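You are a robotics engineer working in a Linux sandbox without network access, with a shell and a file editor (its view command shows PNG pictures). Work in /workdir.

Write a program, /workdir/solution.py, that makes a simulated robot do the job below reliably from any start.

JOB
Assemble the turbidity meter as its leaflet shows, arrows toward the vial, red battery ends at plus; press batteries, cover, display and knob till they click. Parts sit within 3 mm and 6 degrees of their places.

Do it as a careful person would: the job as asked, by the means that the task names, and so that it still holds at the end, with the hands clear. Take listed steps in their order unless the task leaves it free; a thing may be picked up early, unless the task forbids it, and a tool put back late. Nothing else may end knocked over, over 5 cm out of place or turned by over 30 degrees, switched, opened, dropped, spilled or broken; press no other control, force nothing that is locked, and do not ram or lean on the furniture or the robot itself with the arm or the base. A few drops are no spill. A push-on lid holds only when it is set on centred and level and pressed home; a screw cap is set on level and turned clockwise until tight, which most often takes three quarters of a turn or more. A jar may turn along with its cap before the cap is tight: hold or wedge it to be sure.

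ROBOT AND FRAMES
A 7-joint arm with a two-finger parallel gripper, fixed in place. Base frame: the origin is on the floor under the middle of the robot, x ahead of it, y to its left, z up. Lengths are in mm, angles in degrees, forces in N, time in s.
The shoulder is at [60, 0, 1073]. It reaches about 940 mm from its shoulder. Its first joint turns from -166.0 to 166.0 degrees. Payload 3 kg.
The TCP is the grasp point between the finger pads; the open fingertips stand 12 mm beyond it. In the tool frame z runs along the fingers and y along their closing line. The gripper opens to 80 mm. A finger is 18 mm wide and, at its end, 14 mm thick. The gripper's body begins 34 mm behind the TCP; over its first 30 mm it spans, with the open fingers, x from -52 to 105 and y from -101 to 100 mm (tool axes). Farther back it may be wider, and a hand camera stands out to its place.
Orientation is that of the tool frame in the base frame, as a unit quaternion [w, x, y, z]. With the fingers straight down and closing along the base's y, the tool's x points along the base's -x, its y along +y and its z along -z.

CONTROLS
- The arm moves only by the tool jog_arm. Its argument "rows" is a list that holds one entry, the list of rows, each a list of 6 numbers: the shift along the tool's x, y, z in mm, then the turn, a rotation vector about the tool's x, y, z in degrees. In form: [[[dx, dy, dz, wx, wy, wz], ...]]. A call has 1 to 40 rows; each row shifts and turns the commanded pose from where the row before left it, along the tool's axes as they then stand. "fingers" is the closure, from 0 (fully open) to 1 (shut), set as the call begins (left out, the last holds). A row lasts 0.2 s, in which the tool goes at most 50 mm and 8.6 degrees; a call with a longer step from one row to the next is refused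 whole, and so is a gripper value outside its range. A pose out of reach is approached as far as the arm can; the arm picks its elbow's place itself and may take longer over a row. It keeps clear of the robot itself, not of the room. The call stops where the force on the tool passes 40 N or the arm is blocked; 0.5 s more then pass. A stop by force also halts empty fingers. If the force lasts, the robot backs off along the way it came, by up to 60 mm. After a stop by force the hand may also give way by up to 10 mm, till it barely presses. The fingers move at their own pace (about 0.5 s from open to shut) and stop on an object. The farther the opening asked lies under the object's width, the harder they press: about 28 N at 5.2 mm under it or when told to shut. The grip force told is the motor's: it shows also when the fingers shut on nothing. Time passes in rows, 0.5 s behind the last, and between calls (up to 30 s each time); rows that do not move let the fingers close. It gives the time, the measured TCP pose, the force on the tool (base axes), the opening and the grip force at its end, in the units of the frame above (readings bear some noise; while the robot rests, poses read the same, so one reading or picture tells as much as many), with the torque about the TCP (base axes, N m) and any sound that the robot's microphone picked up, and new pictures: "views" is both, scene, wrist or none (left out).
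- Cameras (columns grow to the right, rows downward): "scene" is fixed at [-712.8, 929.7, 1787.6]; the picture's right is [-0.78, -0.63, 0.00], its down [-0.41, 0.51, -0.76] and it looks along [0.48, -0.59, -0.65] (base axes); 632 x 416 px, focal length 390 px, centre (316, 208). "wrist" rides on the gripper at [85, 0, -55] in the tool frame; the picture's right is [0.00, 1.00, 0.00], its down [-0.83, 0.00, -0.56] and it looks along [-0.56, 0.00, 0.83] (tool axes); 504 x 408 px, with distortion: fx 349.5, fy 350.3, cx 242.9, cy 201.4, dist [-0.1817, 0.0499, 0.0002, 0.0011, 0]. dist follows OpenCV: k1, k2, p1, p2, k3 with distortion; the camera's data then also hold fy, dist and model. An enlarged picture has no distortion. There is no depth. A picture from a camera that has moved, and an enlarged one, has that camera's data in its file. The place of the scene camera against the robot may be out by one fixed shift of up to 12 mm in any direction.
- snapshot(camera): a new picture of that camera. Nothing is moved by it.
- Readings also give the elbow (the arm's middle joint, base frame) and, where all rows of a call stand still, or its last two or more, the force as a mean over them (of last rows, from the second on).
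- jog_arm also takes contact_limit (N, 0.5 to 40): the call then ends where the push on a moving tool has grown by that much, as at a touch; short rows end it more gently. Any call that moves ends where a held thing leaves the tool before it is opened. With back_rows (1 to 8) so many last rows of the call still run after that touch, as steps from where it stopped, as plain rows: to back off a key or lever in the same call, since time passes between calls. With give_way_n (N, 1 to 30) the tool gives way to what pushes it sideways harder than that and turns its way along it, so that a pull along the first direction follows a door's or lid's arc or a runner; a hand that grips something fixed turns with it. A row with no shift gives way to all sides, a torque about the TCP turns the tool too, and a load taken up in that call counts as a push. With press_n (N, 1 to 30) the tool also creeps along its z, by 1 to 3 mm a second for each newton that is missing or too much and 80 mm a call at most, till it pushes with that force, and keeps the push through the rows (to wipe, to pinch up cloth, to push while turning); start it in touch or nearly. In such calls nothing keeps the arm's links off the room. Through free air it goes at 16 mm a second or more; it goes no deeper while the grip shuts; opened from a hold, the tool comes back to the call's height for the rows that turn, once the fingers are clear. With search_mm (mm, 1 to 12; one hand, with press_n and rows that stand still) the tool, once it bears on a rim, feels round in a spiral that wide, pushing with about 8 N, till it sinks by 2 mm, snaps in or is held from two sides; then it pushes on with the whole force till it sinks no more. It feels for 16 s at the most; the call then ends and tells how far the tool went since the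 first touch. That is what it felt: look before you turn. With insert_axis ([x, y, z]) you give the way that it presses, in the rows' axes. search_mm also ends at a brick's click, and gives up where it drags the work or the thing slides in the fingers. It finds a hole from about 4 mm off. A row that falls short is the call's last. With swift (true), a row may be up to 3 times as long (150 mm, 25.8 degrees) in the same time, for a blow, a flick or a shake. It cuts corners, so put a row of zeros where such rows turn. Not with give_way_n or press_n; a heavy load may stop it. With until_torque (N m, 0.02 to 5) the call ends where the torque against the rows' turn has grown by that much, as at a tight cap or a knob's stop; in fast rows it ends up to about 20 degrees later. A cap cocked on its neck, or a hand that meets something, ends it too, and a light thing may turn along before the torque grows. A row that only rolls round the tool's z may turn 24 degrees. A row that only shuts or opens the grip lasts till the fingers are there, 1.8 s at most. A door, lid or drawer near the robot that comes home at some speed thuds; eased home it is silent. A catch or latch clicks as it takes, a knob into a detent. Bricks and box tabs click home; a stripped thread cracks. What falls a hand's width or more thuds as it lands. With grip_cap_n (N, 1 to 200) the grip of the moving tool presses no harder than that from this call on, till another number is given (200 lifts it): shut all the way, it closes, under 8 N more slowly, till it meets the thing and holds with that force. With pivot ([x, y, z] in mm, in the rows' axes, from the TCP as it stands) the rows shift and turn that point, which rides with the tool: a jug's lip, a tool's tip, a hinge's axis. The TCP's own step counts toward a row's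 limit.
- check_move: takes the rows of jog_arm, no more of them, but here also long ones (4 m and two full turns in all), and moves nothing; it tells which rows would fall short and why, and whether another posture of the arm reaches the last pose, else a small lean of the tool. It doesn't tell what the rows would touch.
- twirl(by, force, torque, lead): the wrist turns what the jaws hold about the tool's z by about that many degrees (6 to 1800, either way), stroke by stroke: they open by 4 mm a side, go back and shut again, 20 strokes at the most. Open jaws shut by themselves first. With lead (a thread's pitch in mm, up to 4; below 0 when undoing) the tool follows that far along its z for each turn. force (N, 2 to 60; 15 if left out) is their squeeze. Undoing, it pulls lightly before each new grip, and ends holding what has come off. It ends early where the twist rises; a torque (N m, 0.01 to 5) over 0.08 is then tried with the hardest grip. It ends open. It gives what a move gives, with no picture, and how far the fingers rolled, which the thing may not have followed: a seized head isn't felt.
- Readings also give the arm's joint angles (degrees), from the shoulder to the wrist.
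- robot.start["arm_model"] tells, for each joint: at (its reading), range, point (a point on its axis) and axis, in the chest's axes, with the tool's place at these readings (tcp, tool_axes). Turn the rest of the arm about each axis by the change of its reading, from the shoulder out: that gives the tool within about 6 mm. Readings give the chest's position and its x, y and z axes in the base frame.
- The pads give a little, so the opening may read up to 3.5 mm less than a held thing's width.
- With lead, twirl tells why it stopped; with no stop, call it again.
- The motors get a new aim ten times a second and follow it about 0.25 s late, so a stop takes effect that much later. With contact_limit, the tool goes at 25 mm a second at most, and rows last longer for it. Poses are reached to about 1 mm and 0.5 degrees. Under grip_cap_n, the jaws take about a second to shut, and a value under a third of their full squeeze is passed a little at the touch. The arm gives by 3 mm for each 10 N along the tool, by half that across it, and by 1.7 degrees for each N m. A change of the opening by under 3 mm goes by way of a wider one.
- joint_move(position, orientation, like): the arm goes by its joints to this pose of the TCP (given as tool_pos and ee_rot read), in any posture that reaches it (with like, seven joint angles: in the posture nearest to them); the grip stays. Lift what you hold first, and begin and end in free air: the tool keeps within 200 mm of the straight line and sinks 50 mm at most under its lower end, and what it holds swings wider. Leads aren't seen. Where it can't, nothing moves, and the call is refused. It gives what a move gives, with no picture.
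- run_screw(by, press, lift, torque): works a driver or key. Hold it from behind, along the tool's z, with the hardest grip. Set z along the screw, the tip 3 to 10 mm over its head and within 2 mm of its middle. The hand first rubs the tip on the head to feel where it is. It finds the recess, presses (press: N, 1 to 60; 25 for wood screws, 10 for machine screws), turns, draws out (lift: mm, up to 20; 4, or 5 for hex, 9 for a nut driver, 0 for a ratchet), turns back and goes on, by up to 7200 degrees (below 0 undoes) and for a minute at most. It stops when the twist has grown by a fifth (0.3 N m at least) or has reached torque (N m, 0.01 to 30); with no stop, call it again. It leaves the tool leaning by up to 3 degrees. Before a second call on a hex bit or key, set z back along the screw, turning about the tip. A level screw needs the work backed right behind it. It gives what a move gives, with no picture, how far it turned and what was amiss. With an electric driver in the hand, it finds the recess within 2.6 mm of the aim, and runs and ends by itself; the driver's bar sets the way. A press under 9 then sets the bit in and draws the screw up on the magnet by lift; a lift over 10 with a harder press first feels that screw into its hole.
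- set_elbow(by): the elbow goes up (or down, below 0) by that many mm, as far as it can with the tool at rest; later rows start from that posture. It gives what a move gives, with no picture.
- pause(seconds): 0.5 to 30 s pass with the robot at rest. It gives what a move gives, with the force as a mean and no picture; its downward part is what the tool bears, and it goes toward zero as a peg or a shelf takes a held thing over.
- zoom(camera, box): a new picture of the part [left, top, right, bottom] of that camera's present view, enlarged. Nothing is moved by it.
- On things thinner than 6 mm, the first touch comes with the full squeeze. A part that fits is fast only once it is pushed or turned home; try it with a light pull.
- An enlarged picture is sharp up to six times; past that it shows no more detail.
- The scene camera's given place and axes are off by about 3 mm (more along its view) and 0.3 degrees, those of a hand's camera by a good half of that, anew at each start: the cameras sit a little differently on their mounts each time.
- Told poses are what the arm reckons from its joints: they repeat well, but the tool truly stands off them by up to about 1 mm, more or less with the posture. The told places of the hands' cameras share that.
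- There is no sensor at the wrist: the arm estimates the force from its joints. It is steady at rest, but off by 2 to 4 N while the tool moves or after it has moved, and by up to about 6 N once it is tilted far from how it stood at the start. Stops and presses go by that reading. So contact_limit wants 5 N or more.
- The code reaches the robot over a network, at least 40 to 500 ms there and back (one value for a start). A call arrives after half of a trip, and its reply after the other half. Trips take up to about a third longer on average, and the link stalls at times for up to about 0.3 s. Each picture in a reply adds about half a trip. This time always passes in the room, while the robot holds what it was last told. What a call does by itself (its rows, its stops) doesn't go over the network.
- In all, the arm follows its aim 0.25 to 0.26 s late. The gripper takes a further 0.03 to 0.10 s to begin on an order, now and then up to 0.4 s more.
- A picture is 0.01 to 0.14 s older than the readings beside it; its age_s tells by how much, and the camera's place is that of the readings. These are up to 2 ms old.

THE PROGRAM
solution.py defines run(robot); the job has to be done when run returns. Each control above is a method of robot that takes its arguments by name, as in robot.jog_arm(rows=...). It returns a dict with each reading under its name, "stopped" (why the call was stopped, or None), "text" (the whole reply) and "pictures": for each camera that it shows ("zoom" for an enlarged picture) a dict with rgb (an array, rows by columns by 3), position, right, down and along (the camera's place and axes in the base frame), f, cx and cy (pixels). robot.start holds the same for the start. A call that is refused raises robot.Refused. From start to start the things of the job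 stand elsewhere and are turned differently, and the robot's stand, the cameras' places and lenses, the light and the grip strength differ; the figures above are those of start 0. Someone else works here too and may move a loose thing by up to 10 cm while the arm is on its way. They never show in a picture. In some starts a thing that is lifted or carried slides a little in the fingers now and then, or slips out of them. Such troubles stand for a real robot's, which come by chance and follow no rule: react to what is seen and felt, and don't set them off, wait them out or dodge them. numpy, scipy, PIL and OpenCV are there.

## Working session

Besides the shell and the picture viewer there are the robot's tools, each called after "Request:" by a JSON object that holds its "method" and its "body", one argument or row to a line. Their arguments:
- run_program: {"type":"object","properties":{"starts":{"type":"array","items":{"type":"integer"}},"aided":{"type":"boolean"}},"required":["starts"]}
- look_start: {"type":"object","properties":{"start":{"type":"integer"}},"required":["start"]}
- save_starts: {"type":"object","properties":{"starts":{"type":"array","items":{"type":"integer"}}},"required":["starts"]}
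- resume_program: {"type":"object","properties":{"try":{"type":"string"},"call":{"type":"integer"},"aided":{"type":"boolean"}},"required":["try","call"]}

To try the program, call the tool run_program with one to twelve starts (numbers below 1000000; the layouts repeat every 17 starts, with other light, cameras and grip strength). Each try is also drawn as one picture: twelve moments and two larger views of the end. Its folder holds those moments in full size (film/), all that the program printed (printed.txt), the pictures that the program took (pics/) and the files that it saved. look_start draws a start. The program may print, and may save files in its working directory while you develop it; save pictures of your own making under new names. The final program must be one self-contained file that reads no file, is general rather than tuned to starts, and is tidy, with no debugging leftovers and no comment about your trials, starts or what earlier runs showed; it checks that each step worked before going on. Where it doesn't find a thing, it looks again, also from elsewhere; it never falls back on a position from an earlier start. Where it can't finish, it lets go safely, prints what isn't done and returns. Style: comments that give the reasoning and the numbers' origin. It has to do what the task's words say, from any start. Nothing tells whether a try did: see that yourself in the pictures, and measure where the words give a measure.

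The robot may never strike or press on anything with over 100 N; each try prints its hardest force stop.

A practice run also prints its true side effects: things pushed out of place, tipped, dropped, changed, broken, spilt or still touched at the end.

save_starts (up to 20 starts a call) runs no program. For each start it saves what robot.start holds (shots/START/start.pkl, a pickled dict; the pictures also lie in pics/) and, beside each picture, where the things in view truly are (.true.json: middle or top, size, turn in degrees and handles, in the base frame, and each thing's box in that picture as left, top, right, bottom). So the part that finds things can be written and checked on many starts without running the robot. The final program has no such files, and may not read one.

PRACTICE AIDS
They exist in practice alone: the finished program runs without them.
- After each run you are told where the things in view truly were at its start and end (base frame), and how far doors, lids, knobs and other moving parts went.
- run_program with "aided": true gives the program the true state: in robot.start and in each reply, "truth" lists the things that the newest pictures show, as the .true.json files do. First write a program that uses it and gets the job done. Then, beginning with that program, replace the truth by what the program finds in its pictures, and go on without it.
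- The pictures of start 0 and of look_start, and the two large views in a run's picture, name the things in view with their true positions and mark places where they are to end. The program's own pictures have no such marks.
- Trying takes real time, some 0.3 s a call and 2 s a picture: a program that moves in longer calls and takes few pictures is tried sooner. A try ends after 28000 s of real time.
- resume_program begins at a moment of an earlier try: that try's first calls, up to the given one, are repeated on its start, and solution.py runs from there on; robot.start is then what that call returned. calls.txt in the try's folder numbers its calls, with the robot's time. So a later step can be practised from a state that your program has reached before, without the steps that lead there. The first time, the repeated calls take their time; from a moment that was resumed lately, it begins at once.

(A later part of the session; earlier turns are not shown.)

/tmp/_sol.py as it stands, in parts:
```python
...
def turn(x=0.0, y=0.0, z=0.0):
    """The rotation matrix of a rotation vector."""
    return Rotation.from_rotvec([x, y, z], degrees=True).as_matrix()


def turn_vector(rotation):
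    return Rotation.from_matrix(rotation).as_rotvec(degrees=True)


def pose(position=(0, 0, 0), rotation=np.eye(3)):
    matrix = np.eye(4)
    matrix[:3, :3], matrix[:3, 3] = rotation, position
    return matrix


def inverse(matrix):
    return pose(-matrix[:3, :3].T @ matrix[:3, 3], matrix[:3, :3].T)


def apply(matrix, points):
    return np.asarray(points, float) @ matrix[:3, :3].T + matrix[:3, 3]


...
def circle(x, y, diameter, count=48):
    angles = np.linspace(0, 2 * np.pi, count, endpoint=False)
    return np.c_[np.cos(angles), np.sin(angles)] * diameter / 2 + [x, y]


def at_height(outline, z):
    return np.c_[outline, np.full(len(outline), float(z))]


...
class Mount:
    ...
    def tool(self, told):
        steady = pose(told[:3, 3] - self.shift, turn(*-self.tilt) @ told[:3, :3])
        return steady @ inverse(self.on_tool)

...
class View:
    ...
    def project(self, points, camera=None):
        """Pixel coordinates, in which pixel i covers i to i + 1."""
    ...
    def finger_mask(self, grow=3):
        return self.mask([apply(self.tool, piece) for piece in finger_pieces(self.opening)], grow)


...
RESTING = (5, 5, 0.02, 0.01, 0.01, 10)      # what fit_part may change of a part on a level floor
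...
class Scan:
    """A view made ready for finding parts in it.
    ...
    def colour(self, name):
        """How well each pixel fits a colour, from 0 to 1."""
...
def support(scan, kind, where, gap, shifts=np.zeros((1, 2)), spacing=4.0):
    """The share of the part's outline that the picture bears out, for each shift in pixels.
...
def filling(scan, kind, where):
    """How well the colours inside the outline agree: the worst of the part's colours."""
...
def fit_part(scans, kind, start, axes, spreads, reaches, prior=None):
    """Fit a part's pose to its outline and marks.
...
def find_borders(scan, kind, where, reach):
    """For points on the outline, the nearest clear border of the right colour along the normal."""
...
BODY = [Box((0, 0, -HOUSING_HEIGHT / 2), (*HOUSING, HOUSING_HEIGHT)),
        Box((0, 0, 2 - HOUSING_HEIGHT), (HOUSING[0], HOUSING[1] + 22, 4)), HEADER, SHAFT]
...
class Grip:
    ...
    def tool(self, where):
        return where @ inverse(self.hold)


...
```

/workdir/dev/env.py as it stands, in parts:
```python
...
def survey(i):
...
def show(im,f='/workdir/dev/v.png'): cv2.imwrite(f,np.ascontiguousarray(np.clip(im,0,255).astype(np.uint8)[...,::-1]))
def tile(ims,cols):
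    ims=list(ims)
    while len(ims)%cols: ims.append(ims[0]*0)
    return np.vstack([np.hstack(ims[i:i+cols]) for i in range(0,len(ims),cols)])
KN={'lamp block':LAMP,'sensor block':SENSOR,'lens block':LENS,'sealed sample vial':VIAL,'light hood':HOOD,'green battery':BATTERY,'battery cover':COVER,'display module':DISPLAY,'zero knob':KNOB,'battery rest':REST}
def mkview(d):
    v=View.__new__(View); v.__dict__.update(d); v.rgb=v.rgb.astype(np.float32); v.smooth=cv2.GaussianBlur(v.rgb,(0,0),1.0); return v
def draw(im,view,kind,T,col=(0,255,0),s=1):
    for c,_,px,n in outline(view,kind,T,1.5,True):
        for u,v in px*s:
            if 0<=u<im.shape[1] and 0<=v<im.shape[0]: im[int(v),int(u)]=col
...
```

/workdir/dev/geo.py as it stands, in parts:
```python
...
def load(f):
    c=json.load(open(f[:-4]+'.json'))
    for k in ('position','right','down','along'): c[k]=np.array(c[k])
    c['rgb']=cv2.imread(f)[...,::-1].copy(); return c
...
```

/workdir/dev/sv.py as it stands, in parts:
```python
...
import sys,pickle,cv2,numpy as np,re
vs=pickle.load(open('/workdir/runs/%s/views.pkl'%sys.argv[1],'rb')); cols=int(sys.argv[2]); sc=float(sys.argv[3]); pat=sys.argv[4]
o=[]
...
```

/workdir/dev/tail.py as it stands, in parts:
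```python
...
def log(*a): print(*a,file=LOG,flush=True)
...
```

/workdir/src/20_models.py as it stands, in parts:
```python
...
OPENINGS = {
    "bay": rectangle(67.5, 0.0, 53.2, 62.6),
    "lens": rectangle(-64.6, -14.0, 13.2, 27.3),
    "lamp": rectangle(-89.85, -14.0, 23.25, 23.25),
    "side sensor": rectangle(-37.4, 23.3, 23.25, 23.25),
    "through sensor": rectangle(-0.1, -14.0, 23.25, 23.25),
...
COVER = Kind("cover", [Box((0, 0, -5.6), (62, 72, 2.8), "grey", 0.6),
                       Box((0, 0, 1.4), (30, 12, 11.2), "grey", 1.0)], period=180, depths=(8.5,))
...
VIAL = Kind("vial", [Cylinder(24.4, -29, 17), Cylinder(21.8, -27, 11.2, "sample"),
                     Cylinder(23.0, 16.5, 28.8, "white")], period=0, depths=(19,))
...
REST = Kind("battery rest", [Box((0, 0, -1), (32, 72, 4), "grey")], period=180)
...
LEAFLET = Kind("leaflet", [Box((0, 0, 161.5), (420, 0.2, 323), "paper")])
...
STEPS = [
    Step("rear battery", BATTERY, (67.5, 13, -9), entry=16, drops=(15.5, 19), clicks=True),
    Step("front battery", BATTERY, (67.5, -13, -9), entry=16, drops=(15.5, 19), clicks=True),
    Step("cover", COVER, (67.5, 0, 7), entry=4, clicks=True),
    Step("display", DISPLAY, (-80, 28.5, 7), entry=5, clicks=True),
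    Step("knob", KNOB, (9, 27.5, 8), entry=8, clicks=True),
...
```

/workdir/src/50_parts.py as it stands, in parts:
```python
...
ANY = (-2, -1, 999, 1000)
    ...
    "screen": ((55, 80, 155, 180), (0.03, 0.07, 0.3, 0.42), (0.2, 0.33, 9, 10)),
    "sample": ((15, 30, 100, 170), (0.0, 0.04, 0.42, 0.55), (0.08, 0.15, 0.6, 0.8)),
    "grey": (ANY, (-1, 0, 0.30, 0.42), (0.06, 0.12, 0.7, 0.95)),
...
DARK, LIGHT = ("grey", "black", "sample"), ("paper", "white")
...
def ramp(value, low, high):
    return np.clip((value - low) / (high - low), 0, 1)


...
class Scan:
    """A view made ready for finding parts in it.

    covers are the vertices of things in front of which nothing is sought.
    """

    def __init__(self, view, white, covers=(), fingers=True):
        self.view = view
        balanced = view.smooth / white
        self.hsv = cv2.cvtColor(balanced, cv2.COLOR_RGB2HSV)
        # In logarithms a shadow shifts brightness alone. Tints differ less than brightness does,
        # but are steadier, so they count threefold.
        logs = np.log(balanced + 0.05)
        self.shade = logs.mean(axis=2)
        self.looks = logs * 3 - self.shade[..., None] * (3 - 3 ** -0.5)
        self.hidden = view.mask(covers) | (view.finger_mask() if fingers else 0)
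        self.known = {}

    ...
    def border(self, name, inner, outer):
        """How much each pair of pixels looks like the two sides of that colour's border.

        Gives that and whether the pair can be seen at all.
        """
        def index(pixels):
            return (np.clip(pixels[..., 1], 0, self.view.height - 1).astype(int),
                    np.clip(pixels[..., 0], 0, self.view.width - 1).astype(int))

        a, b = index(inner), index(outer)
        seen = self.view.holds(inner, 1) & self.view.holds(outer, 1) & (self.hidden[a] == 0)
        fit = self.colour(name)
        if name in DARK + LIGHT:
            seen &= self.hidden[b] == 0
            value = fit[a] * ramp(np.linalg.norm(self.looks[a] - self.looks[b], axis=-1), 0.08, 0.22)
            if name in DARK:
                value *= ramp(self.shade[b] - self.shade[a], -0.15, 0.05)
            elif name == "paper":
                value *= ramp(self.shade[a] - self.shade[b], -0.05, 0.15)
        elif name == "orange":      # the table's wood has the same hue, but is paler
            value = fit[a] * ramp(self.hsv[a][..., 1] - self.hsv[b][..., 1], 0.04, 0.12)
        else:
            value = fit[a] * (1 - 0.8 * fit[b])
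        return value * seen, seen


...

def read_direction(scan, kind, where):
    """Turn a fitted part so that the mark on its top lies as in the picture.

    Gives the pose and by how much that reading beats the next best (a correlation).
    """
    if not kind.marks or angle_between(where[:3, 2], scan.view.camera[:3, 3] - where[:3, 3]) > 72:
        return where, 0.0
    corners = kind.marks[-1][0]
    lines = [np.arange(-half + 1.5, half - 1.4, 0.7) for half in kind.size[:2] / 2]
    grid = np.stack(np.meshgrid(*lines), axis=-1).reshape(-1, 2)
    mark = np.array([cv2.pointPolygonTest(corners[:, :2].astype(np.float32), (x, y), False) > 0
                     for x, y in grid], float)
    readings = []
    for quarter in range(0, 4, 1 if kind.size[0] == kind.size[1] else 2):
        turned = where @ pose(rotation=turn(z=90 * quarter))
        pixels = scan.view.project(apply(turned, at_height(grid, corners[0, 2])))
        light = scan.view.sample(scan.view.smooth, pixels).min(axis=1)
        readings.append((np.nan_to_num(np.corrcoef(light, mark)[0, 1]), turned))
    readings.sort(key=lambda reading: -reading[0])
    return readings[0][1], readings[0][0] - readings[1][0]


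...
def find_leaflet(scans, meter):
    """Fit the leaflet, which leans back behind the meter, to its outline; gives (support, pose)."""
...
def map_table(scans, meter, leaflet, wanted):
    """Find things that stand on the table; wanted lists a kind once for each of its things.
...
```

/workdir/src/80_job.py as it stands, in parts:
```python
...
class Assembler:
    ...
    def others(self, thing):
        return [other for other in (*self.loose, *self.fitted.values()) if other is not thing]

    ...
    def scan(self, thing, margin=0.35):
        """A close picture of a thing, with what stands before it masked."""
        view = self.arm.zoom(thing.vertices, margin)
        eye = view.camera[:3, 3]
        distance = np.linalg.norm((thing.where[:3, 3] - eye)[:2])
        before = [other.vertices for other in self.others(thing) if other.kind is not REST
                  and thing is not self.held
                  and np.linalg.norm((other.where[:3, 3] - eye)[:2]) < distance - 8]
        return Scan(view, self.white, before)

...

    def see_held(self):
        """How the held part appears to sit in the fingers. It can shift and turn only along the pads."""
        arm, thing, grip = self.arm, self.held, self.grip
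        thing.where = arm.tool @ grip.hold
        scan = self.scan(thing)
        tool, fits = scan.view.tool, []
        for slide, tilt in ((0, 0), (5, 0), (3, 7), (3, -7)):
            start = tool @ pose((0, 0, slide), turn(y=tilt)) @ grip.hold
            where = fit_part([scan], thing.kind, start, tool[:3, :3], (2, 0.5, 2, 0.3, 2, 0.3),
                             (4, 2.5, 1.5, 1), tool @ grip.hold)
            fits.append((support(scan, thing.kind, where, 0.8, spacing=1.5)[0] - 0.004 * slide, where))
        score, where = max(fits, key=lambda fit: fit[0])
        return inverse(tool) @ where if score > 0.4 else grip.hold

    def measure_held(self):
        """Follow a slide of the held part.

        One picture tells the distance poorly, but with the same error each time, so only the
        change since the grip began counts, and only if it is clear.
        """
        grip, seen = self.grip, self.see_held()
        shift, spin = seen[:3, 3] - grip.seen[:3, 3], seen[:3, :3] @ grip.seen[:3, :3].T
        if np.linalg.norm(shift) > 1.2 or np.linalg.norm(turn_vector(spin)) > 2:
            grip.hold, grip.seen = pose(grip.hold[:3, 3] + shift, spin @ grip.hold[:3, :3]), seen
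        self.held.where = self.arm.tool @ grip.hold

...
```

View /workdir/dev/v.png

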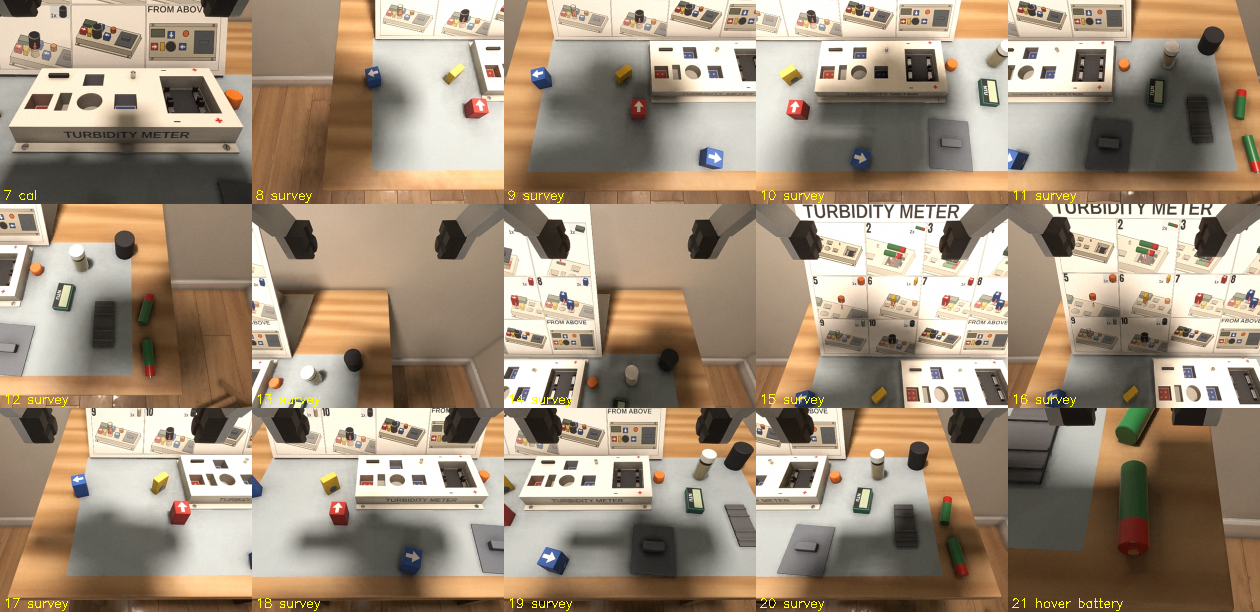

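```bash
cd /workdir && for i in 3 4 7 2; do grep -v '^   ' runs/014_start$i/log.txt | grep -A8 '===== cover' | grep -E 'plan|hover|seen|held|meter|done'| cut -c1-150; done; grep -v '^   ' runs/014_start7/log.txt | grep -A7 -E '===== (knob|hood)' | grep -E '==|plan|ASIDE|hover' | cut -c1-150 | head -32
```

```text
 plan cover [175, -59, -19] w 12 o 24 cost 0.0+0.0 yaw -3->-90 lean 0->0 (0,)
 hover cover True #24 [0.98 0.28 0.01] err [-0.14  0.72 -0.9 ] yaw 0 tilt 0
 seen #25 [ 1.03 -0.08 -1.73] 0.4
 seen #26 [-2.3  -0.07 -1.6 ] 0.6
 held #26 [-3.32  0.01  0.13] [ 0.03  0.19 -0.1 ] err [-0.63 -2.98 -1.12] yaw 0 tilt 1
 meter [-0.4   0.41  0.01]
 done True err [-0.26  0.05 -0.94] yaw 0 tilt 0
 plan none cover [224, 17, -19]
 plan cover [224, 17, -19] w 12 o 24 cost 2.6+5.6 yaw 122->-60 lean 24->24 ()
 hover cover True #24 [-0.48  0.02  0.  ] err [-0.2   0.68 -0.81] yaw -180 tilt 0
 seen #25 [ 1.76 -0.06 -2.12] -0.8
 seen #26 [ 0.67 -0.18 -1.98] 0.0
 held #26 [0. 0. 0.] [0. 0. 0.] err [-0.9  -0.2  -1.12] yaw 180 tilt 0
 done False 
 plan cover [120, -130, -19] w 30 o 42 cost 0.0+0.0 yaw 30->0 lean 0->0 (0,)
 hover cover True #27 [ 1.   -0.39  0.01] err [-0.34 -0.74 -0.84] yaw 180 tilt 0
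 seen #28 [ 1.01 -0.01 -1.61] -0.8
 seen #29 [-2.09  0.03 -1.02] 1.0
 held #29 [-3.1   0.03  0.59] [ 0.06  1.79 -0.18] err [ 1.4   1.85 -1.53] yaw -180 tilt 0
 meter [-0.67  0.99  0.02]
 done True err [-0.37 -0.37 -0.85] yaw 180 tilt 0
 plan cover [101, -106, -19] w 12 o 24 cost 0.0+0.0 yaw 19->90 lean 0->0 (0,)
 hover cover True #27 [ 0.91 -0.17  0.01] err [ 0.52 -0.38 -1.13] yaw -1 tilt 0
 seen #28 [ 0.96  0.03 -1.43] 0.5
 seen #29 [-1.98 -0.01 -1.34] 0.4
 held #29 [-2.94 -0.04  0.09] [-0.19 -0.07  0.21] err [-2.02  2.12 -1.02] yaw -1 tilt 0
 meter [-0.05  0.81  0.01]
 done True err [ 0.41 -0.44 -1.16] yaw -180 tilt 0
 plan cover [100, -113, -19] w 30 o 42 cost 0.0+0.0 yaw 4->-0 lean 0->0 (0,)
 hover cover True #23 [-0.43  0.72  0.  ] err [-0.31  0.73 -0.26] yaw -180 tilt 0
 seen #24 [ 0.55  0.15 -1.56] -0.2
 seen #25 [-1.99  0.14 -0.93] 1.2
 held #25 [-2.54 -0.01  0.63] [-0.03  1.31  0.05] err [ 1.75  2.28 -1.07] yaw -180 tilt 0
 meter [-0.86  0.97  0.02]
 done True err [ 0.24  0.05 -0.3 ] yaw 0 tilt 0
===== knob
 plan none knob [219, 151, -18]
 ASIDE knob
 plan none knob [219, 151, -18]
 ASIDE hood
 plan hood [273, 130, -4] w 35 o 47 cost 2.4+1.4 yaw 27->0 lean 24->24 ()
 hover hood True #37 [ 1.15 -0.3   0.  ] err [ 0.6  -0.37 -1.15] yaw 0 tilt 0
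===== knob
 plan none knob [219, 151, -18]
 ASIDE knob
 plan none knob [219, 151, -18]
 ASIDE vial
 plan vial [151, -28, 3] w 24 o 36 cost 0.0+0.7 yaw 56->30 lean 0->0 ()
 hover vial True #40 [-1.11 -0.07  0.  ] err [-0.   -0.04 -1.17] yaw 0 tilt 0
===== knob
 plan none knob [219, 151, -18]
 ASIDE knob
 plan none knob [219, 151, -18]
 ASIDE hood
 plan hood [140, -110, -4] w 35 o 47 cost 0.0+0.0 yaw -90->-90 lean 0->0 ()
 hover hood True #43 [-0.32 -0.39 -0.  ] err [-0.33  0.11 -1.17] yaw 0 tilt 0
===== hood
 plan hood [140, -110, -4] w 35 o 47 cost 0.0+0.0 yaw -75->-75 lean 0->0 (0,)
 hover hood False #76 [0. 0. 0.] err [-22.01  71.5   -1.16] yaw 0 tilt 0
===== hood
 plan hood [206, -145, -4] w 35 o 47 cost 0.0+0.0 yaw 71->75 lean 0->0 (0,)
 hover hood True #86 [0.44 0.03 0.  ] err [ 0.5   0.64 -1.16] yaw 0 tilt 0
```

```bash
cd /workdir && cat > dev/st.py <<'E'
# in-hand statistics: st.py runprefix
import sys,glob,re,numpy as np,collections
np.set_printoptions(precision=1,suppress=True,linewidth=200)
D=collections.defaultdict(list)
for f in sorted(glob.glob('/workdir/runs/%s*/log.txt'%sys.argv[1])):
    k=None;seen=[]
    for l in open(f):
        if l.startswith(' hover'): k=l.split()[1]; seen=[]
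        m=re.match(r' seen #(\d+) \[(.*?)\] (\S+)',l)
        if m:
            seen.append(np.r_[np.array(m[2].split(),float)[[0,2]],float(m[3])])
            if len(seen)==2: D[k].append((f.split('/')[-2][-2:]+'#'+m[1],seen[0],seen[1]-seen[0]))
for k,v in D.items():
    a=np.array([x[1] for x in v]); d=np.array([x[2] for x in v])
    print(k,len(v),'first',np.median(a,0),a.std(0),'change',np.median(np.abs(d),0),[(x[0],x[2]) for x in v if np.hypot(*x[2][:2])>1.2 or abs(x[2][2])>2])
E
python dev/st.py 014 | sed 's/array//g'
```

```text
battery 13 first [ 0.  -0.9  0.5] [0.8 0.7 0.3] change [0.6 0.5 0.4] [('t3#16', ([ 1.7, -0.8,  0.2])), ('t3#21', ([ 1.3, -1. ,  1.2])), ('t4#21', ([ 1.1, -0.9,  0.8])), ('t5#21', ([ 0.5, -1.5,  0.3])), ('t5#24', ([ 1.3, -0.9,  1. ])), ('t6#28', ([0.6, 0.3, 2.3]))]
cover 7 first [ 1.  -1.6  0.1] [0.5 0.3 0.5] change [2.9 0.2 0.8] [('t2#25', ([-2.5,  0.6,  1.4])), ('t3#26', ([-3.3,  0.1,  0.2])), ('t4#29', ([-3.1,  0.6,  1.8])), ('t6#33', ([-2.9, -0.2, -1.4])), ('t7#29', ([-2.9,  0.1, -0.1]))]
sensor 17 first [ 0.5 -1.3  1.3] [0.2 0.2 0.4] change [0.1 0.  0.1] []
display 7 first [ 2.1 -2.5  1.1] [0.7 0.5 0.4] change [0.2 0.2 0.3] [('t5#34', ([-1.5,  3.4, -0.4]))]
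knob 3 first [-0.1 -0.6  0.2] [0.1 0.  0.2] change [0.2 0.1 0.3] []
lens 7 first [ 0.6 -1.3  0.2] [0.4 0.3 0.2] change [0.2 0.1 0.2] []
lamp 8 first [ 0.6 -1.3  1.5] [0.4 0.4 0.8] change [0.1 0.1 0. ] [('t5#58', ([0.7, 2.5, 1.9]))]
vial 16 first [ 1.6 -1.9  0.7] [0.7 0.5 0.4] change [0.5 0.4 0.1] [('t2#69', ([-1.4,  0.7, -1. ])), ('t3#68', ([-2.3,  2. ,  0.1])), ('t4#70', ([-2.5,  1.9, -0.3])), ('t4#73', ([-1. ,  0.7, -0.3])), ('t5#76', ([-1.2,  0.6, -1.3]))]
hood 8 first [ 0.3 -1.  -0.8] [0.5 0.4 0.3] change [0.1 0.  0.1] []
```

```bash
cd /workdir && cat > dev/ov.py <<'E'
# ov.py cols scale run#idx ... : held/hover views with the prior (green) and fit (magenta)
from env import *
cols=int(sys.argv[1]); sc=float(sys.argv[2]); o=[]; C={}
K={k.name:k for k in KN.values()}
for a in sys.argv[3:]:
    r,i=a.split('#')
    if r not in C: C[r]=pickle.load(open('/workdir/runs/%s/views.pkl'%r,'rb'))
    t,d=C[r][int(i)]; v=mkview(d); im=cv2.resize(v.rgb,None,fx=sc,fy=sc,interpolation=cv2.INTER_AREA)
    if 'seen' in d:
        draw(im,v,K[d['kind']],v.tool@d['start'],(0,255,0),sc); draw(im,v,K[d['kind']],v.tool@d['seen'],(255,0,255),sc)
    elif 'where' in d: draw(im,v,K[d['kind']],d['where'],(255,0,255),sc)
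    im=np.ascontiguousarray(im[::-1,::-1]); cv2.putText(im,a[-9:],(3,14),0,0.45,(255,255,0),1); o.append(im)
show(tile(o,cols))
E
cd dev; python ov.py 3 1 014_start3#25 014_start3#26 014_start4#29 014_start4#69 014_start4#70 014_start3#16
```

```text
(no output)
```

View /workdir/dev/v.png

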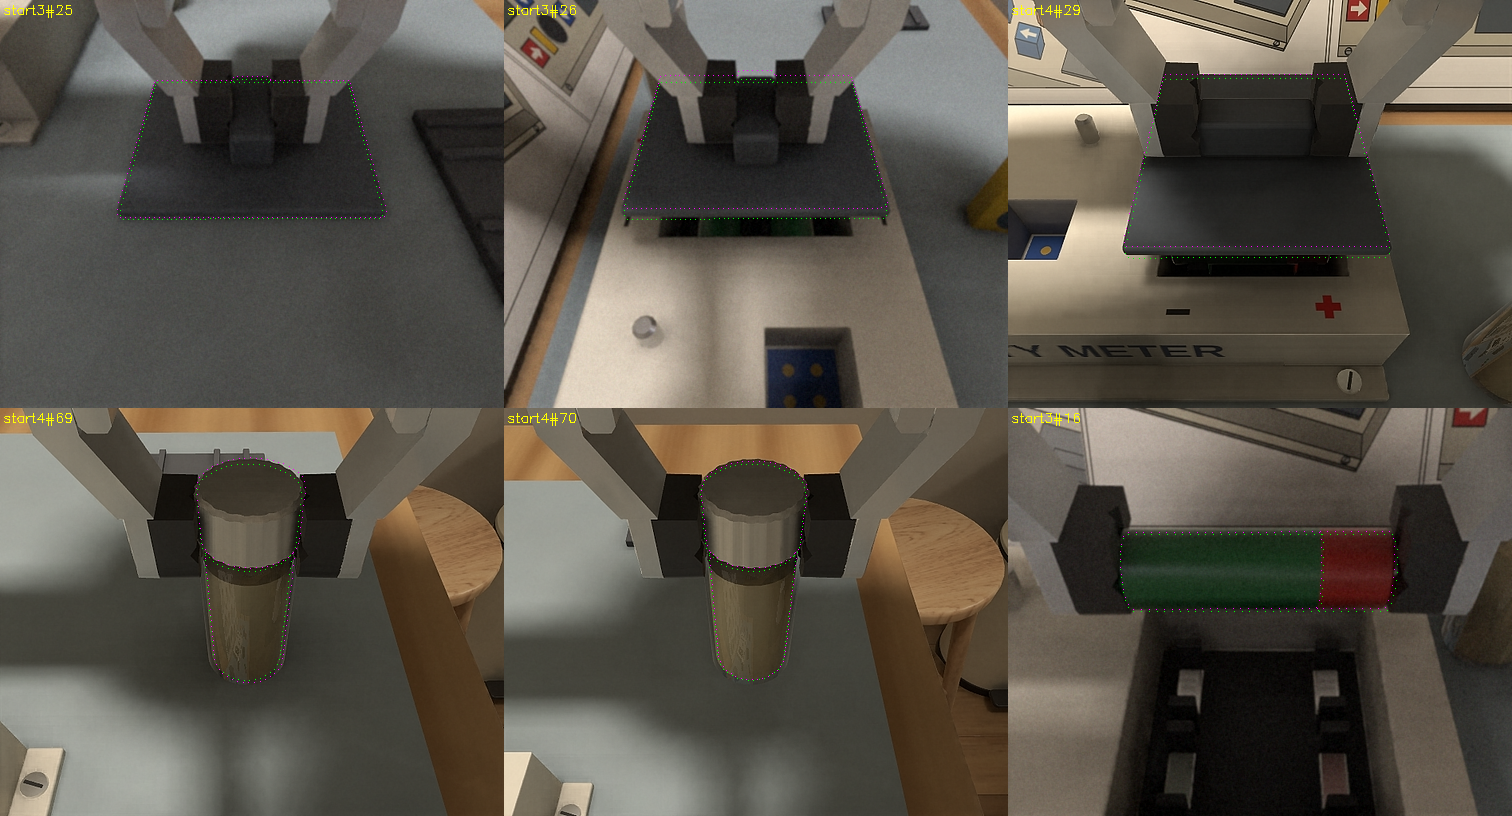

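```bash
cd /workdir/dev && cat > t.py <<'E'
from env import *
o=[]
for r,i in (('014_start3',26),('014_start4',29)):
    M,white,L=pickle.load(open('/workdir/runs/%s/M.pkl'%r,'rb')); d=pickle.load(open('/workdir/runs/%s/views.pkl'%r,'rb'))[i][1]
    v=mkview(d); s=Scan(v,white)
    for T in (d['start'],d['seen']): print(support(s,COVER,v.tool@T,0.8,spacing=1.5))
    im=v.rgb*1.5; im[s.hidden>0]*=0.5
    for p,px,n in find_borders(s,COVER,v.tool@d['start'],4):
        for u,w in px: cv2.circle(im,(int(u),int(w)),1,(255,0,0),-1)
    o+=[im[::-1,::-1],np.dstack([s.colour('grey')*255]*3)[::-1,::-1]]
show(tile(o,2))
E
python t.py
```

```text
[0.64]
[0.76]
[0.59]
[0.69]
```

View /workdir/dev/v.png

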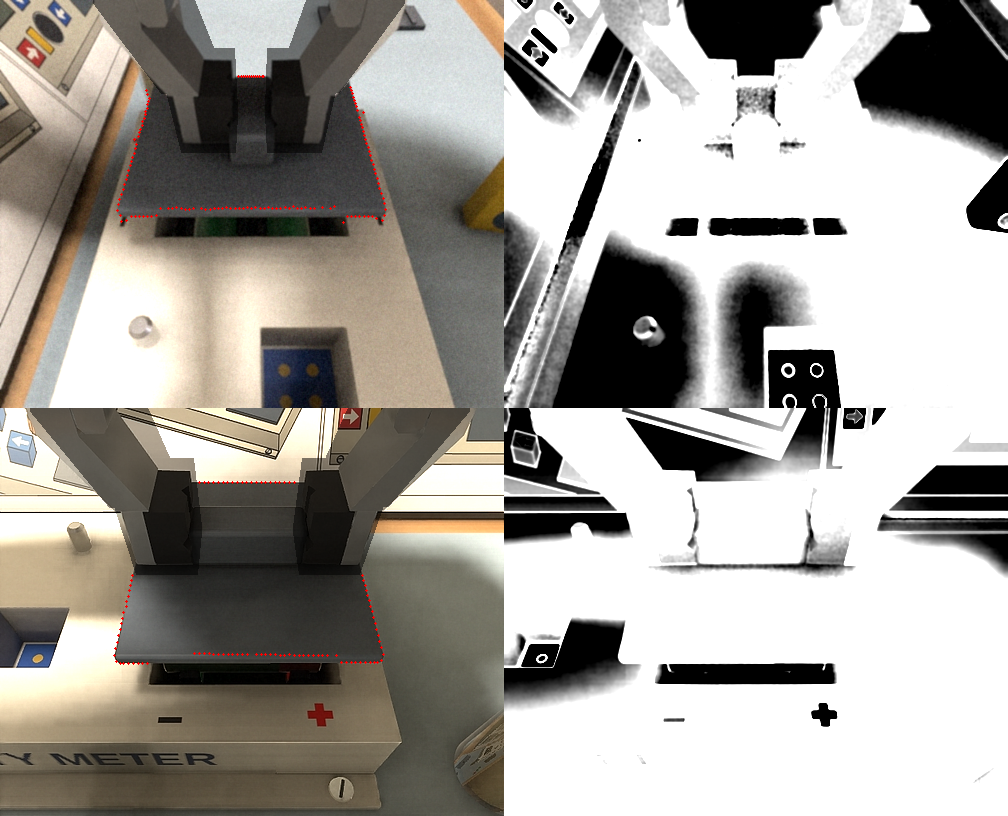

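```bash
cd /workdir && grep -A1 -E 'seen #(34|58) ' runs/014_start5/log.txt | cut -c1-170; cat > dev/t.py <<'E'
from env import *
o=[]
for r,idx in (('014_start6',(10,11,12,13,19,20)),('014_start3',(10,11,12)),('014_start5',(10,11,12))):
    M,white,L=pickle.load(open('/workdir/runs/%s/M.pkl'%r,'rb')); V=pickle.load(open('/workdir/runs/%s/views.pkl'%r,'rb'))
    for i in idx:
        d=V[i][1]; v=mkview(d); s=Scan(v,white)
        t=[t for t in d['truth'] if 'vial' in t['name']]
        if not t: continue
        T=fit_part([s],VIAL,pose(np.array(t[0]['centre'])-[0,0,1]),np.eye(3),RESTING,(2,))
        print(r,i,support(s,VIAL,T,1.2,spacing=2.0),filling(s,VIAL,T),white)
        c=v.project(T[:3,3]); 
        def crop(im): return cv2.resize(cv2.getRectSubPix(im.astype(np.float32),(60,90),tuple(map(float,c)))[::-1,::-1],None,fx=2,fy=2)
        o.append(np.vstack([crop(v.rgb),crop(np.dstack([s.colour('sample'),s.colour('white'),s.colour('white')])*255)]))
show(tile(o,12))
E
cd dev; python t.py
```

```text
 seen #34 [-0.22  0.02  1.74] -0.1
 held #34 [-1.49 -0.01  3.42] [ 0.02 -0.43  0.05] err [-0.2   0.43 -0.85] yaw -0 tilt 0
--
 seen #58 [2.17 0.16 0.41] 1.2
 held #58 [ 0.66 -0.06  2.52] [ 0.04  1.97 -0.03] err [-0.9   1.35 -0.4 ] yaw -0 tilt 0
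014_start6 10 [0.25] 0.4029254 [241.76 211.16 171.84]
014_start6 11 [0.6] 0.6918207 [241.76 211.16 171.84]
014_start6 12 [0.17] 0.22100234 [241.76 211.16 171.84]
014_start6 13 [0.16] 0.0044840854 [241.76 211.16 171.84]
014_start6 19 [0.37] 0.44146752 [241.76 211.16 171.84]
014_start6 20 [0.32] 0.38555548 [241.76 211.16 171.84]
014_start3 10 [0.] 0.0 [185.83 170.41 151.05]
014_start3 11 [0.8] 0.77253616 [185.83 170.41 151.05]
014_start3 12 [0.78] 0.7710698 [185.83 170.41 151.05]
014_start5 10 [0.] 0.0 [227.55 211.93 185.79]
014_start5 11 [0.73] 0.74612695 [227.55 211.93 185.79]
014_start5 12 [0.73] 0.7466479 [227.55 211.93 185.79]
```

View /workdir/dev/v.png

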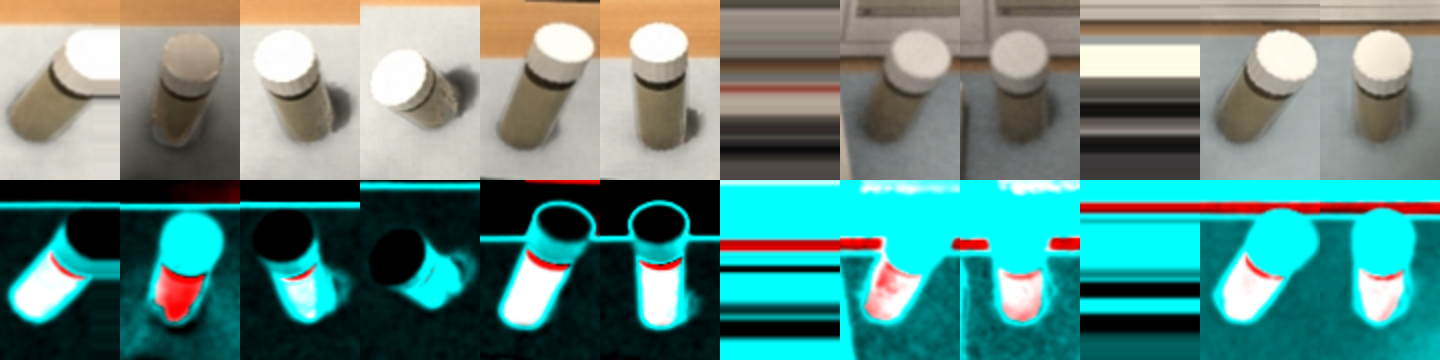

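```bash
cd /workdir && cat > dev/ed.py <<'E'
def sub(f,a,b):
    f='/workdir/'+f; s=open(f).read(); assert s.count(a)==1,(f,a,s.count(a)); open(f,'w').write(s.replace(a,b))
E
cd dev && python - <<'E'
from ed import sub
sub('src/50_parts.py','''    covers are the vertices of things in front of which nothing is sought.
    """

    def __init__(self, view, white, covers=(), fingers=True):
        self.view = view
        balanced = view.smooth / white
''','''    covers are the vertices of things in front of which nothing is sought. On the table a dark part
    is darker than what lies round it; in the hand or in the meter it has any ground.
    """

    def __init__(self, view, white, covers=(), any_ground=False):
        self.view, self.any_ground = view, any_ground
        balanced = view.smooth / white
        # A channel that is burnt out is at least as bright as the others.
        balanced += ramp(view.smooth, 235, 250) * (balanced.max(axis=2, keepdims=True) - balanced)
''')
sub('src/50_parts.py','(view.finger_mask() if fingers else 0)','view.finger_mask()')
sub('src/50_parts.py','''            if name in DARK:
''','''            if name in DARK and not self.any_ground:
''')
sub('src/50_parts.py','''    "sample": ((15, 30, 100, 170), (0.0, 0.04, 0.42, 0.55), (0.08, 0.15, 0.6, 0.8)),''','''    "sample": (ANY, (-1, 0, 0.42, 0.55), (0.08, 0.15, 0.65, 0.85)),''')
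sub('src/80_job.py','return Scan(view, self.white, before)','return Scan(view, self.white, before, thing not in self.loose or thing is self.held)')
E
cat > reg.py <<'E'
# reg.py survey|held|hover runs...
from env import *
from multiprocessing import Pool
cv2.setNumThreads(1)
K={k.name:k for k in KN.values()}
def load(r): return pickle.load(open(r+'/M.pkl','rb')),pickle.load(open(r+'/views.pkl','rb'))
def sv(r):
    (M,white,L),V=load(r); i0=[t for t,d in V].index('survey'); ds=[d for t,d in V[i0:i0+5]]
    tr={(t['name'],tuple(t['centre'])):t for t,d in V[:i0+6] for t in d['truth']}.values()
    covers=[apply(M,at_height(o,0)) for o in OPENINGS.values()]
    sc=[Scan(mkview(d),white,covers) for d in ds]
    q,L=find_leaflet([Scan(s.view,white,[apply(M,BODY[0].vertices)]) for s in sc],M)
    tl=[t for t in tr if t['name']=='leaflet'][0]; e=apply(inverse(M),apply(L,[0,0,161.5]))-apply(inverse(M),tl['centre'])
    t0=time.time(); f=map_table(sc,M,L,[s.kind for s in STEPS]+[REST]); out=[]
    for s,th in f:
        c=[np.linalg.norm(th.where[:2,3]-t['centre'][:2]) for t in tr if KN.get(t['name']) is th.kind]
        if s<0.72 or min(c,default=99)>3: out.append('%s %.2f e%.0f'%(th.kind.name,s,min(c,default=99)))
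    false=[(round(s,2),th.kind.name) for s,th in map_table.all if s>0.45 and min([np.linalg.norm(th.where[:2,3]-t['centre'][:2]) for t in tr if KN.get(t['name']) is th.kind],default=99)>10]
    return '%s leaf %.2f %s n=%d %s false %s %.0fs'%(r[14:],q,e[:2].round(),len(f),out,sorted(false)[::-1][:2],time.time()-t0)
def held(r):
    (M,white,L),V=load(r); out=[]; prev=None
    for i,(t,d) in enumerate(V):
        if t.startswith('hover'): prev=None
        if 'seen' not in d: continue
        v=mkview(d); k=K[d['kind']]; seen=see_held(Scan(v,white,(),True),k,d['start'])
        if prev is None: prev=seen; first=np.r_[(seen[:3,3]-d['start'][:3,3])[[0,2]],turn_vector(seen[:3,:3]@d['start'][:3,:3].T)[1]]; continue
        out.append((k.name,r[16:17]+r[23:]+'#%d'%i,first,np.r_[(seen[:3,3]-prev[:3,3])[[0,2]],turn_vector(seen[:3,:3]@prev[:3,:3].T)[1]])); prev=seen
    return out
if __name__=='__main__':
    rs=[r for p in sys.argv[2:] for r in sorted(glob.glob('/workdir/runs/%s*'%p))]
    with Pool(2) as P:
        if sys.argv[1]=='survey':
            for l in P.imap(sv,rs): print(l)
        else:
            a=sum(P.map(held,rs),[]); np.set_printoptions(precision=1)
            for k in K:
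                v=[x for x in a if x[0]==k]
                if v: print(k,len(v),'first',np.median([x[2] for x in v],0),np.std([x[2] for x in v],0),'change',np.median([abs(x[3]) for x in v],0),*['%s%s'%(x[1],x[3]) for x in v if np.hypot(*x[3][:2])>1.2 or abs(x[3][2])>2])
E
python - <<'E'
from ed import sub
import re
s=open('/workdir/src/80_job.py').read()
a=s.index('    def see_held(self):'); b=s.index('    def measure_held(self):')
s=s[:a]+'''    def see_held(self):
        self.held.where = self.arm.tool @ self.grip.hold
        return see_held(self.scan(self.held), self.held.kind, self.grip.hold)

'''+s[b:]
open('/workdir/src/80_job.py','w').write(s)
sub('src/50_parts.py','def read_direction(','''def see_held(scan, kind, hold):
    """A held part's pose in the tool frame, as it appears. It can slide and tip only along the pads."""
    tool, fits = scan.view.tool, []
    for slide, tilt in ((0, 0), (5, 0), (3, 7), (3, -7)):
        start = tool @ pose((0, 0, slide), turn(y=tilt)) @ hold
        where = fit_part([scan], kind, start, tool[:3, :3], (2, 0.5, 2, 0.3, 2, 0.3),
                         (4, 2.5, 1.5, 1), tool @ hold)
        fits.append((support(scan, kind, where, 0.8, spacing=1.5)[0] - 0.004 * slide, where))
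    score, where = max(fits, key=lambda fit: fit[0])
    return inverse(tool) @ where if score > 0.4 else hold


def read_direction(''')
E
export OMP_NUM_THREADS=1 OPENBLAS_NUM_THREADS=1; python reg.py survey 013 014; python reg.py held 014
```

```text
013_start0 leaf 0.12 [4. 8.] n=12 [] false [(0.64, 'battery rest'), (0.51, 'cover')] 25s
013_start1 leaf 0.32 [-1. -2.] n=12 [] false [(0.63, 'battery rest'), (0.62, 'battery rest')] 23s
014_start2 leaf 0.31 [ 1. -1.] n=12 [] false [(0.62, 'battery rest'), (0.58, 'battery rest')] 24s
014_start3 leaf 0.31 [-1. -3.] n=12 ['battery 0.68 e2'] false [(0.64, 'battery rest'), (0.54, 'cover')] 24s
014_start4 leaf 0.32 [-1. -1.] n=12 [] false [(0.67, 'battery rest'), (0.65, 'battery rest')] 26s
014_start5 leaf 0.32 [-2. -1.] n=12 ['battery 0.71 e1', 'display 0.61 e1'] false [(0.63, 'battery rest'), (0.55, 'cover')] 24s
014_start6 leaf 0.18 [ 0. -2.] n=12 ['cover 0.66 e1', 'knob 0.65 e1', 'display 0.60 e1', 'lens block 0.56 e1'] false [(0.55, 'cover'), (0.54, 'battery rest')] 22s
014_start7 leaf 0.31 [-0. -1.] n=12 ['sensor block 0.55 e3', 'knob 0.00 e1', 'hood 0.00 e1'] false [(0.52, 'cover'), (0.52, 'battery rest')] 23s
lamp block 8 first [ 0.6 -1.3  1.5] [0.4 0.4 0.8] change [0.1 0.1 0. ] 45#58[0.7 2.5 2. ]
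sensor block 17 first [ 0.5 -1.3  1.3] [0.2 0.2 0.4] change [0.1 0.  0.1]
lens block 7 first [ 0.6 -1.3  0.2] [0.4 0.3 0.2] change [0.2 0.1 0.2]
vial 16 first [ 2.  -2.   0.6] [1.3 1.2 0.8] change [0.9 0.5 0.3] 43#65[-2.   1.1 -1.6] 43#68[-3.   2.4 -0.3] 43#71[-2.1  1.3  0.5] 44#67[-1.2  0.5 -1.4] 44#70[-3.   2.4 -0.3] 44#73[-3.3  3.2  0.9] 45#76[-1.6  0.9 -1. ]
hood 8 first [ 0.3 -1.  -0.8] [0.5 0.4 0.3] change [0.1 0.  0.1]
battery 13 first [ 0.  -0.9  0.5] [0.8 0.7 0.3] change [0.6 0.5 0.4] 43#16[ 1.7 -0.8  0.2] 43#21[ 1.3 -1.   1.1] 44#21[ 1.1 -0.9  0.8] 45#21[ 0.5 -1.5  0.3] 45#24[ 1.3 -0.9  1. ] 46#28[0.6 0.2 2.3]
cover 7 first [ 0.5 -1.6  0.4] [0.9 0.3 0.5] change [0.4 0.2 0.2] 44#29[ 1.2 -0.2 -0.6] 46#33[ 1.3 -1.4 -3. ]
display 7 first [ 2.1 -2.5  1.1] [0.7 0.5 0.4] change [0.2 0.2 0.2] 45#34[-1.4  3.4 -0.4]
knob 3 first [-0.1 -0.6  0.2] [0.1 0.  0.2] change [0.2 0.1 0.3]
```

```bash
cd /workdir/dev && cat > sl.py <<'E'
from env import *
K={k.name:k for k in KN.values()}
for r in [r for p in sys.argv[1:] for r in sorted(glob.glob('/workdir/runs/%s*'%p))]:
    V=pickle.load(open(r+'/views.pkl','rb')); prev=None
    for i,(t,d) in enumerate(V):
        if t.startswith('hover'): prev=None
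        if not t.startswith('held') or 'kind' not in d: continue
        c=[x for x in d['truth'] if KN.get(x['name']) is K[d['kind']]]
        if not c: continue
        x=min(c,key=lambda x:np.linalg.norm(d['tool'][:3,3]-x['centre'])); p=apply(inverse(d['tool']),x['centre'])
        ref=prev if prev is not None else (d['start'][:3,3],0)
        if np.linalg.norm(p-ref[0])>1.9 and (prev is not None or r[14:17]<'014'): print(r[14:],i,d['kind'],p-ref[0],'tilt',ref[1],x['tilt'])
        prev=(p,x['tilt'])
E
python sl.py 013 014; python ov.py 3 1 014_start3#67 014_start3#68 014_start6#33
```

```text
013_start1 19 battery [ 0.12  0.41 -1.91] tilt 0 13
013_start1 23 cover [0.06 0.58 1.93] tilt 0 0
014_start5 34 display [-1.13  0.06  3.92] tilt 0 0
014_start5 58 lamp block [2.13 0.65 3.15] tilt 0 0
```

View /workdir/dev/v.png

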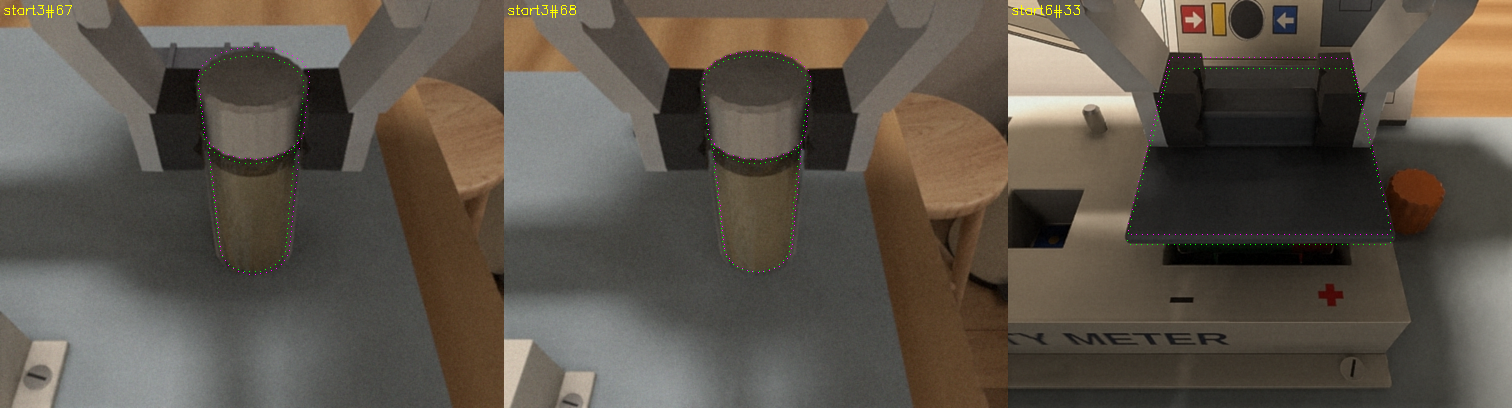

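```bash
cd /workdir/dev && cat > t.py <<'E'
from reg import *
def f(r):
    (M,white,L),V=load(r); out=[]; prev=None; rng=np.random.default_rng(0)
    for i,(t,d) in enumerate(V):
        if t.startswith('hover'): prev=None
        if 'seen' not in d: continue
        v=mkview(d); k=K[d['kind']]; s=Scan(v,white,(),True); seen=see_held(s,k,d['start'])
        if prev is None: prev=seen; h0=d['start']; continue
        sup=lambda T:support(s,k,v.tool@T,0.6,spacing=1.5)[0]
        gain=sup(seen)-max(sup(prev),sup(h0))
        P=pose((rng.uniform(-1,1),0,-2.5),turn(y=rng.uniform(-3,3)))
        s2=see_held(s,k,P@h0); g2=sup(s2)-max(sup(P@prev),sup(P@h0))
        out.append((k.name,r[23:]+'#%d'%i,sup(seen),gain,g2,np.linalg.norm(s2[:3,3]-seen[:3,3]))); prev=seen
    return out
with Pool(2) as P: a=sum(P.map(f,sorted(glob.glob('/workdir/runs/014*'))),[])
for k in K:
    v=np.array([x[2:] for x in a if x[0]==k])
    if len(v): print(k,'sup min %.2f'%v[:,0].min(),'null gain',np.sort(v[:,1])[-3:],'slide gain',np.sort(v[:,2])[:3],'med %.2f'%np.median(v[:,2]),'refit err',np.sort(v[:,3])[-3:])
E
export OMP_NUM_THREADS=1 OPENBLAS_NUM_THREADS=1; python t.py
```

```text
lamp block sup min 0.91 null gain [0.   0.02 0.31] slide gain [0.31 0.35 0.35] med 0.49 refit err [0.07 0.09 0.16]
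sensor block sup min 0.92 null gain [0.02 0.05 0.1 ] slide gain [0.29 0.34 0.41] med 0.48 refit err [0.11 0.13 0.27]
lens block sup min 0.75 null gain [0.02 0.02 0.03] slide gain [0.21 0.27 0.28] med 0.31 refit err [0.4  0.41 1.03]
vial sup min 0.76 null gain [0.12 0.13 0.15] slide gain [0.11 0.11 0.2 ] med 0.29 refit err [0.12 0.76 0.98]
hood sup min 0.84 null gain [0. 0. 0.] slide gain [0.03 0.3  0.34] med 0.36 refit err [0.15 0.23 0.27]
battery sup min 0.46 null gain [0.08 0.13 0.29] slide gain [0.18 0.27 0.31] med 0.39 refit err [0.69 0.99 1.37]
cover sup min 0.76 null gain [0.04 0.04 0.21] slide gain [0.08 0.11 0.19] med 0.27 refit err [0.04 0.05 0.06]
display sup min 0.91 null gain [0.03 0.04 0.56] slide gain [0.32 0.59 0.67] med 0.69 refit err [0.24 0.25 0.26]
knob sup min 0.86 null gain [-0.    0.01  0.04] slide gain [0.63 0.68 0.81] med 0.68 refit err [0.12 0.15 0.34]
```

```bash
cd /workdir/dev && cat > t.py <<'E'
from env import *
o=[]
for pat,n in (('held lens',3),('hover lens',1),('hover knob',2),('hover hood',1),('hover lamp',1),('hover sensor',2)):
    c=0
    for r in sorted(glob.glob('/workdir/runs/014*')):
        V=pickle.load(open(r+'/views.pkl','rb')); v=[d for t,d in V if t.startswith(pat)]
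        if v and c<n: c+=1; o.append(cv2.resize(v[-1]['rgb'][::-1,::-1],None,fx=.6,fy=.6,interpolation=cv2.INTER_AREA).astype(float)*1.4)
show(tile(o,5))
print({(t['centre'][2]) for i in range(17) for t in survey(i)[1] if t['name']=='green battery'})
E
python t.py
```

```text
{753.0, 747.0}
```

View /workdir/dev/v.png

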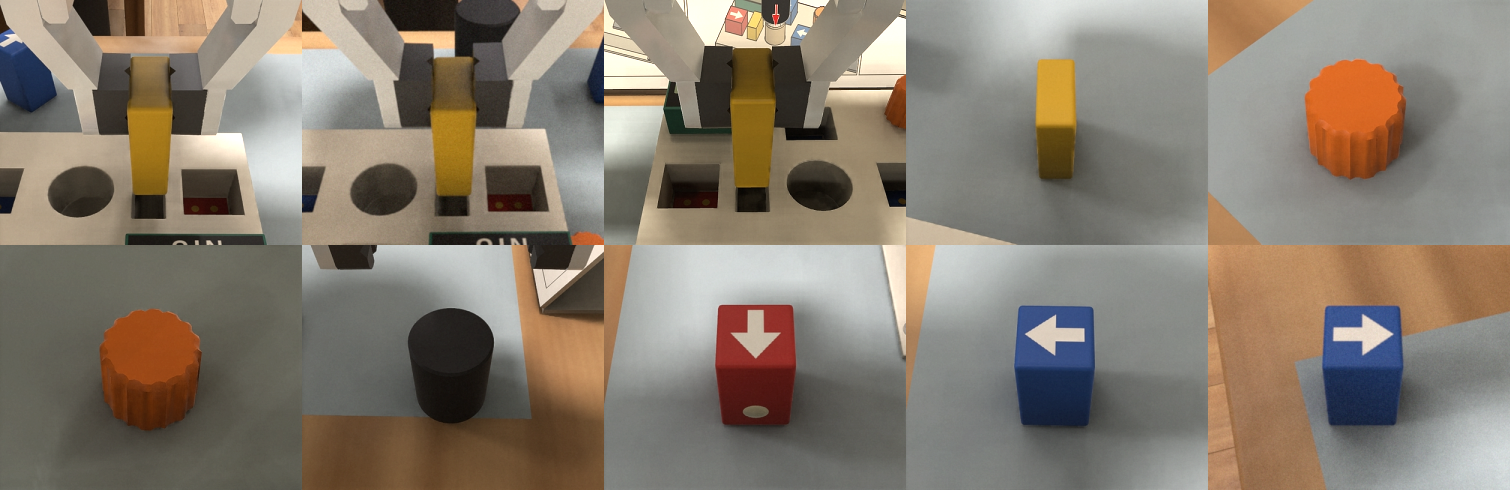

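```bash
cd /workdir/dev && cat > t.py <<'E'
from reg import *
(M,white,L),V=load('/workdir/runs/013_start0'); o=[]
for i in (0,7,9,10):
    v=mkview(V[i][1]); im=v.rgb.copy(); draw(im,v,LEAFLET,L,(255,0,255)); o.append(im[::-1,::-1])
show(cv2.resize(tile(o,4),None,fx=.75,fy=.75,interpolation=cv2.INTER_AREA))
E
python t.py
```

```text
(no output)
```

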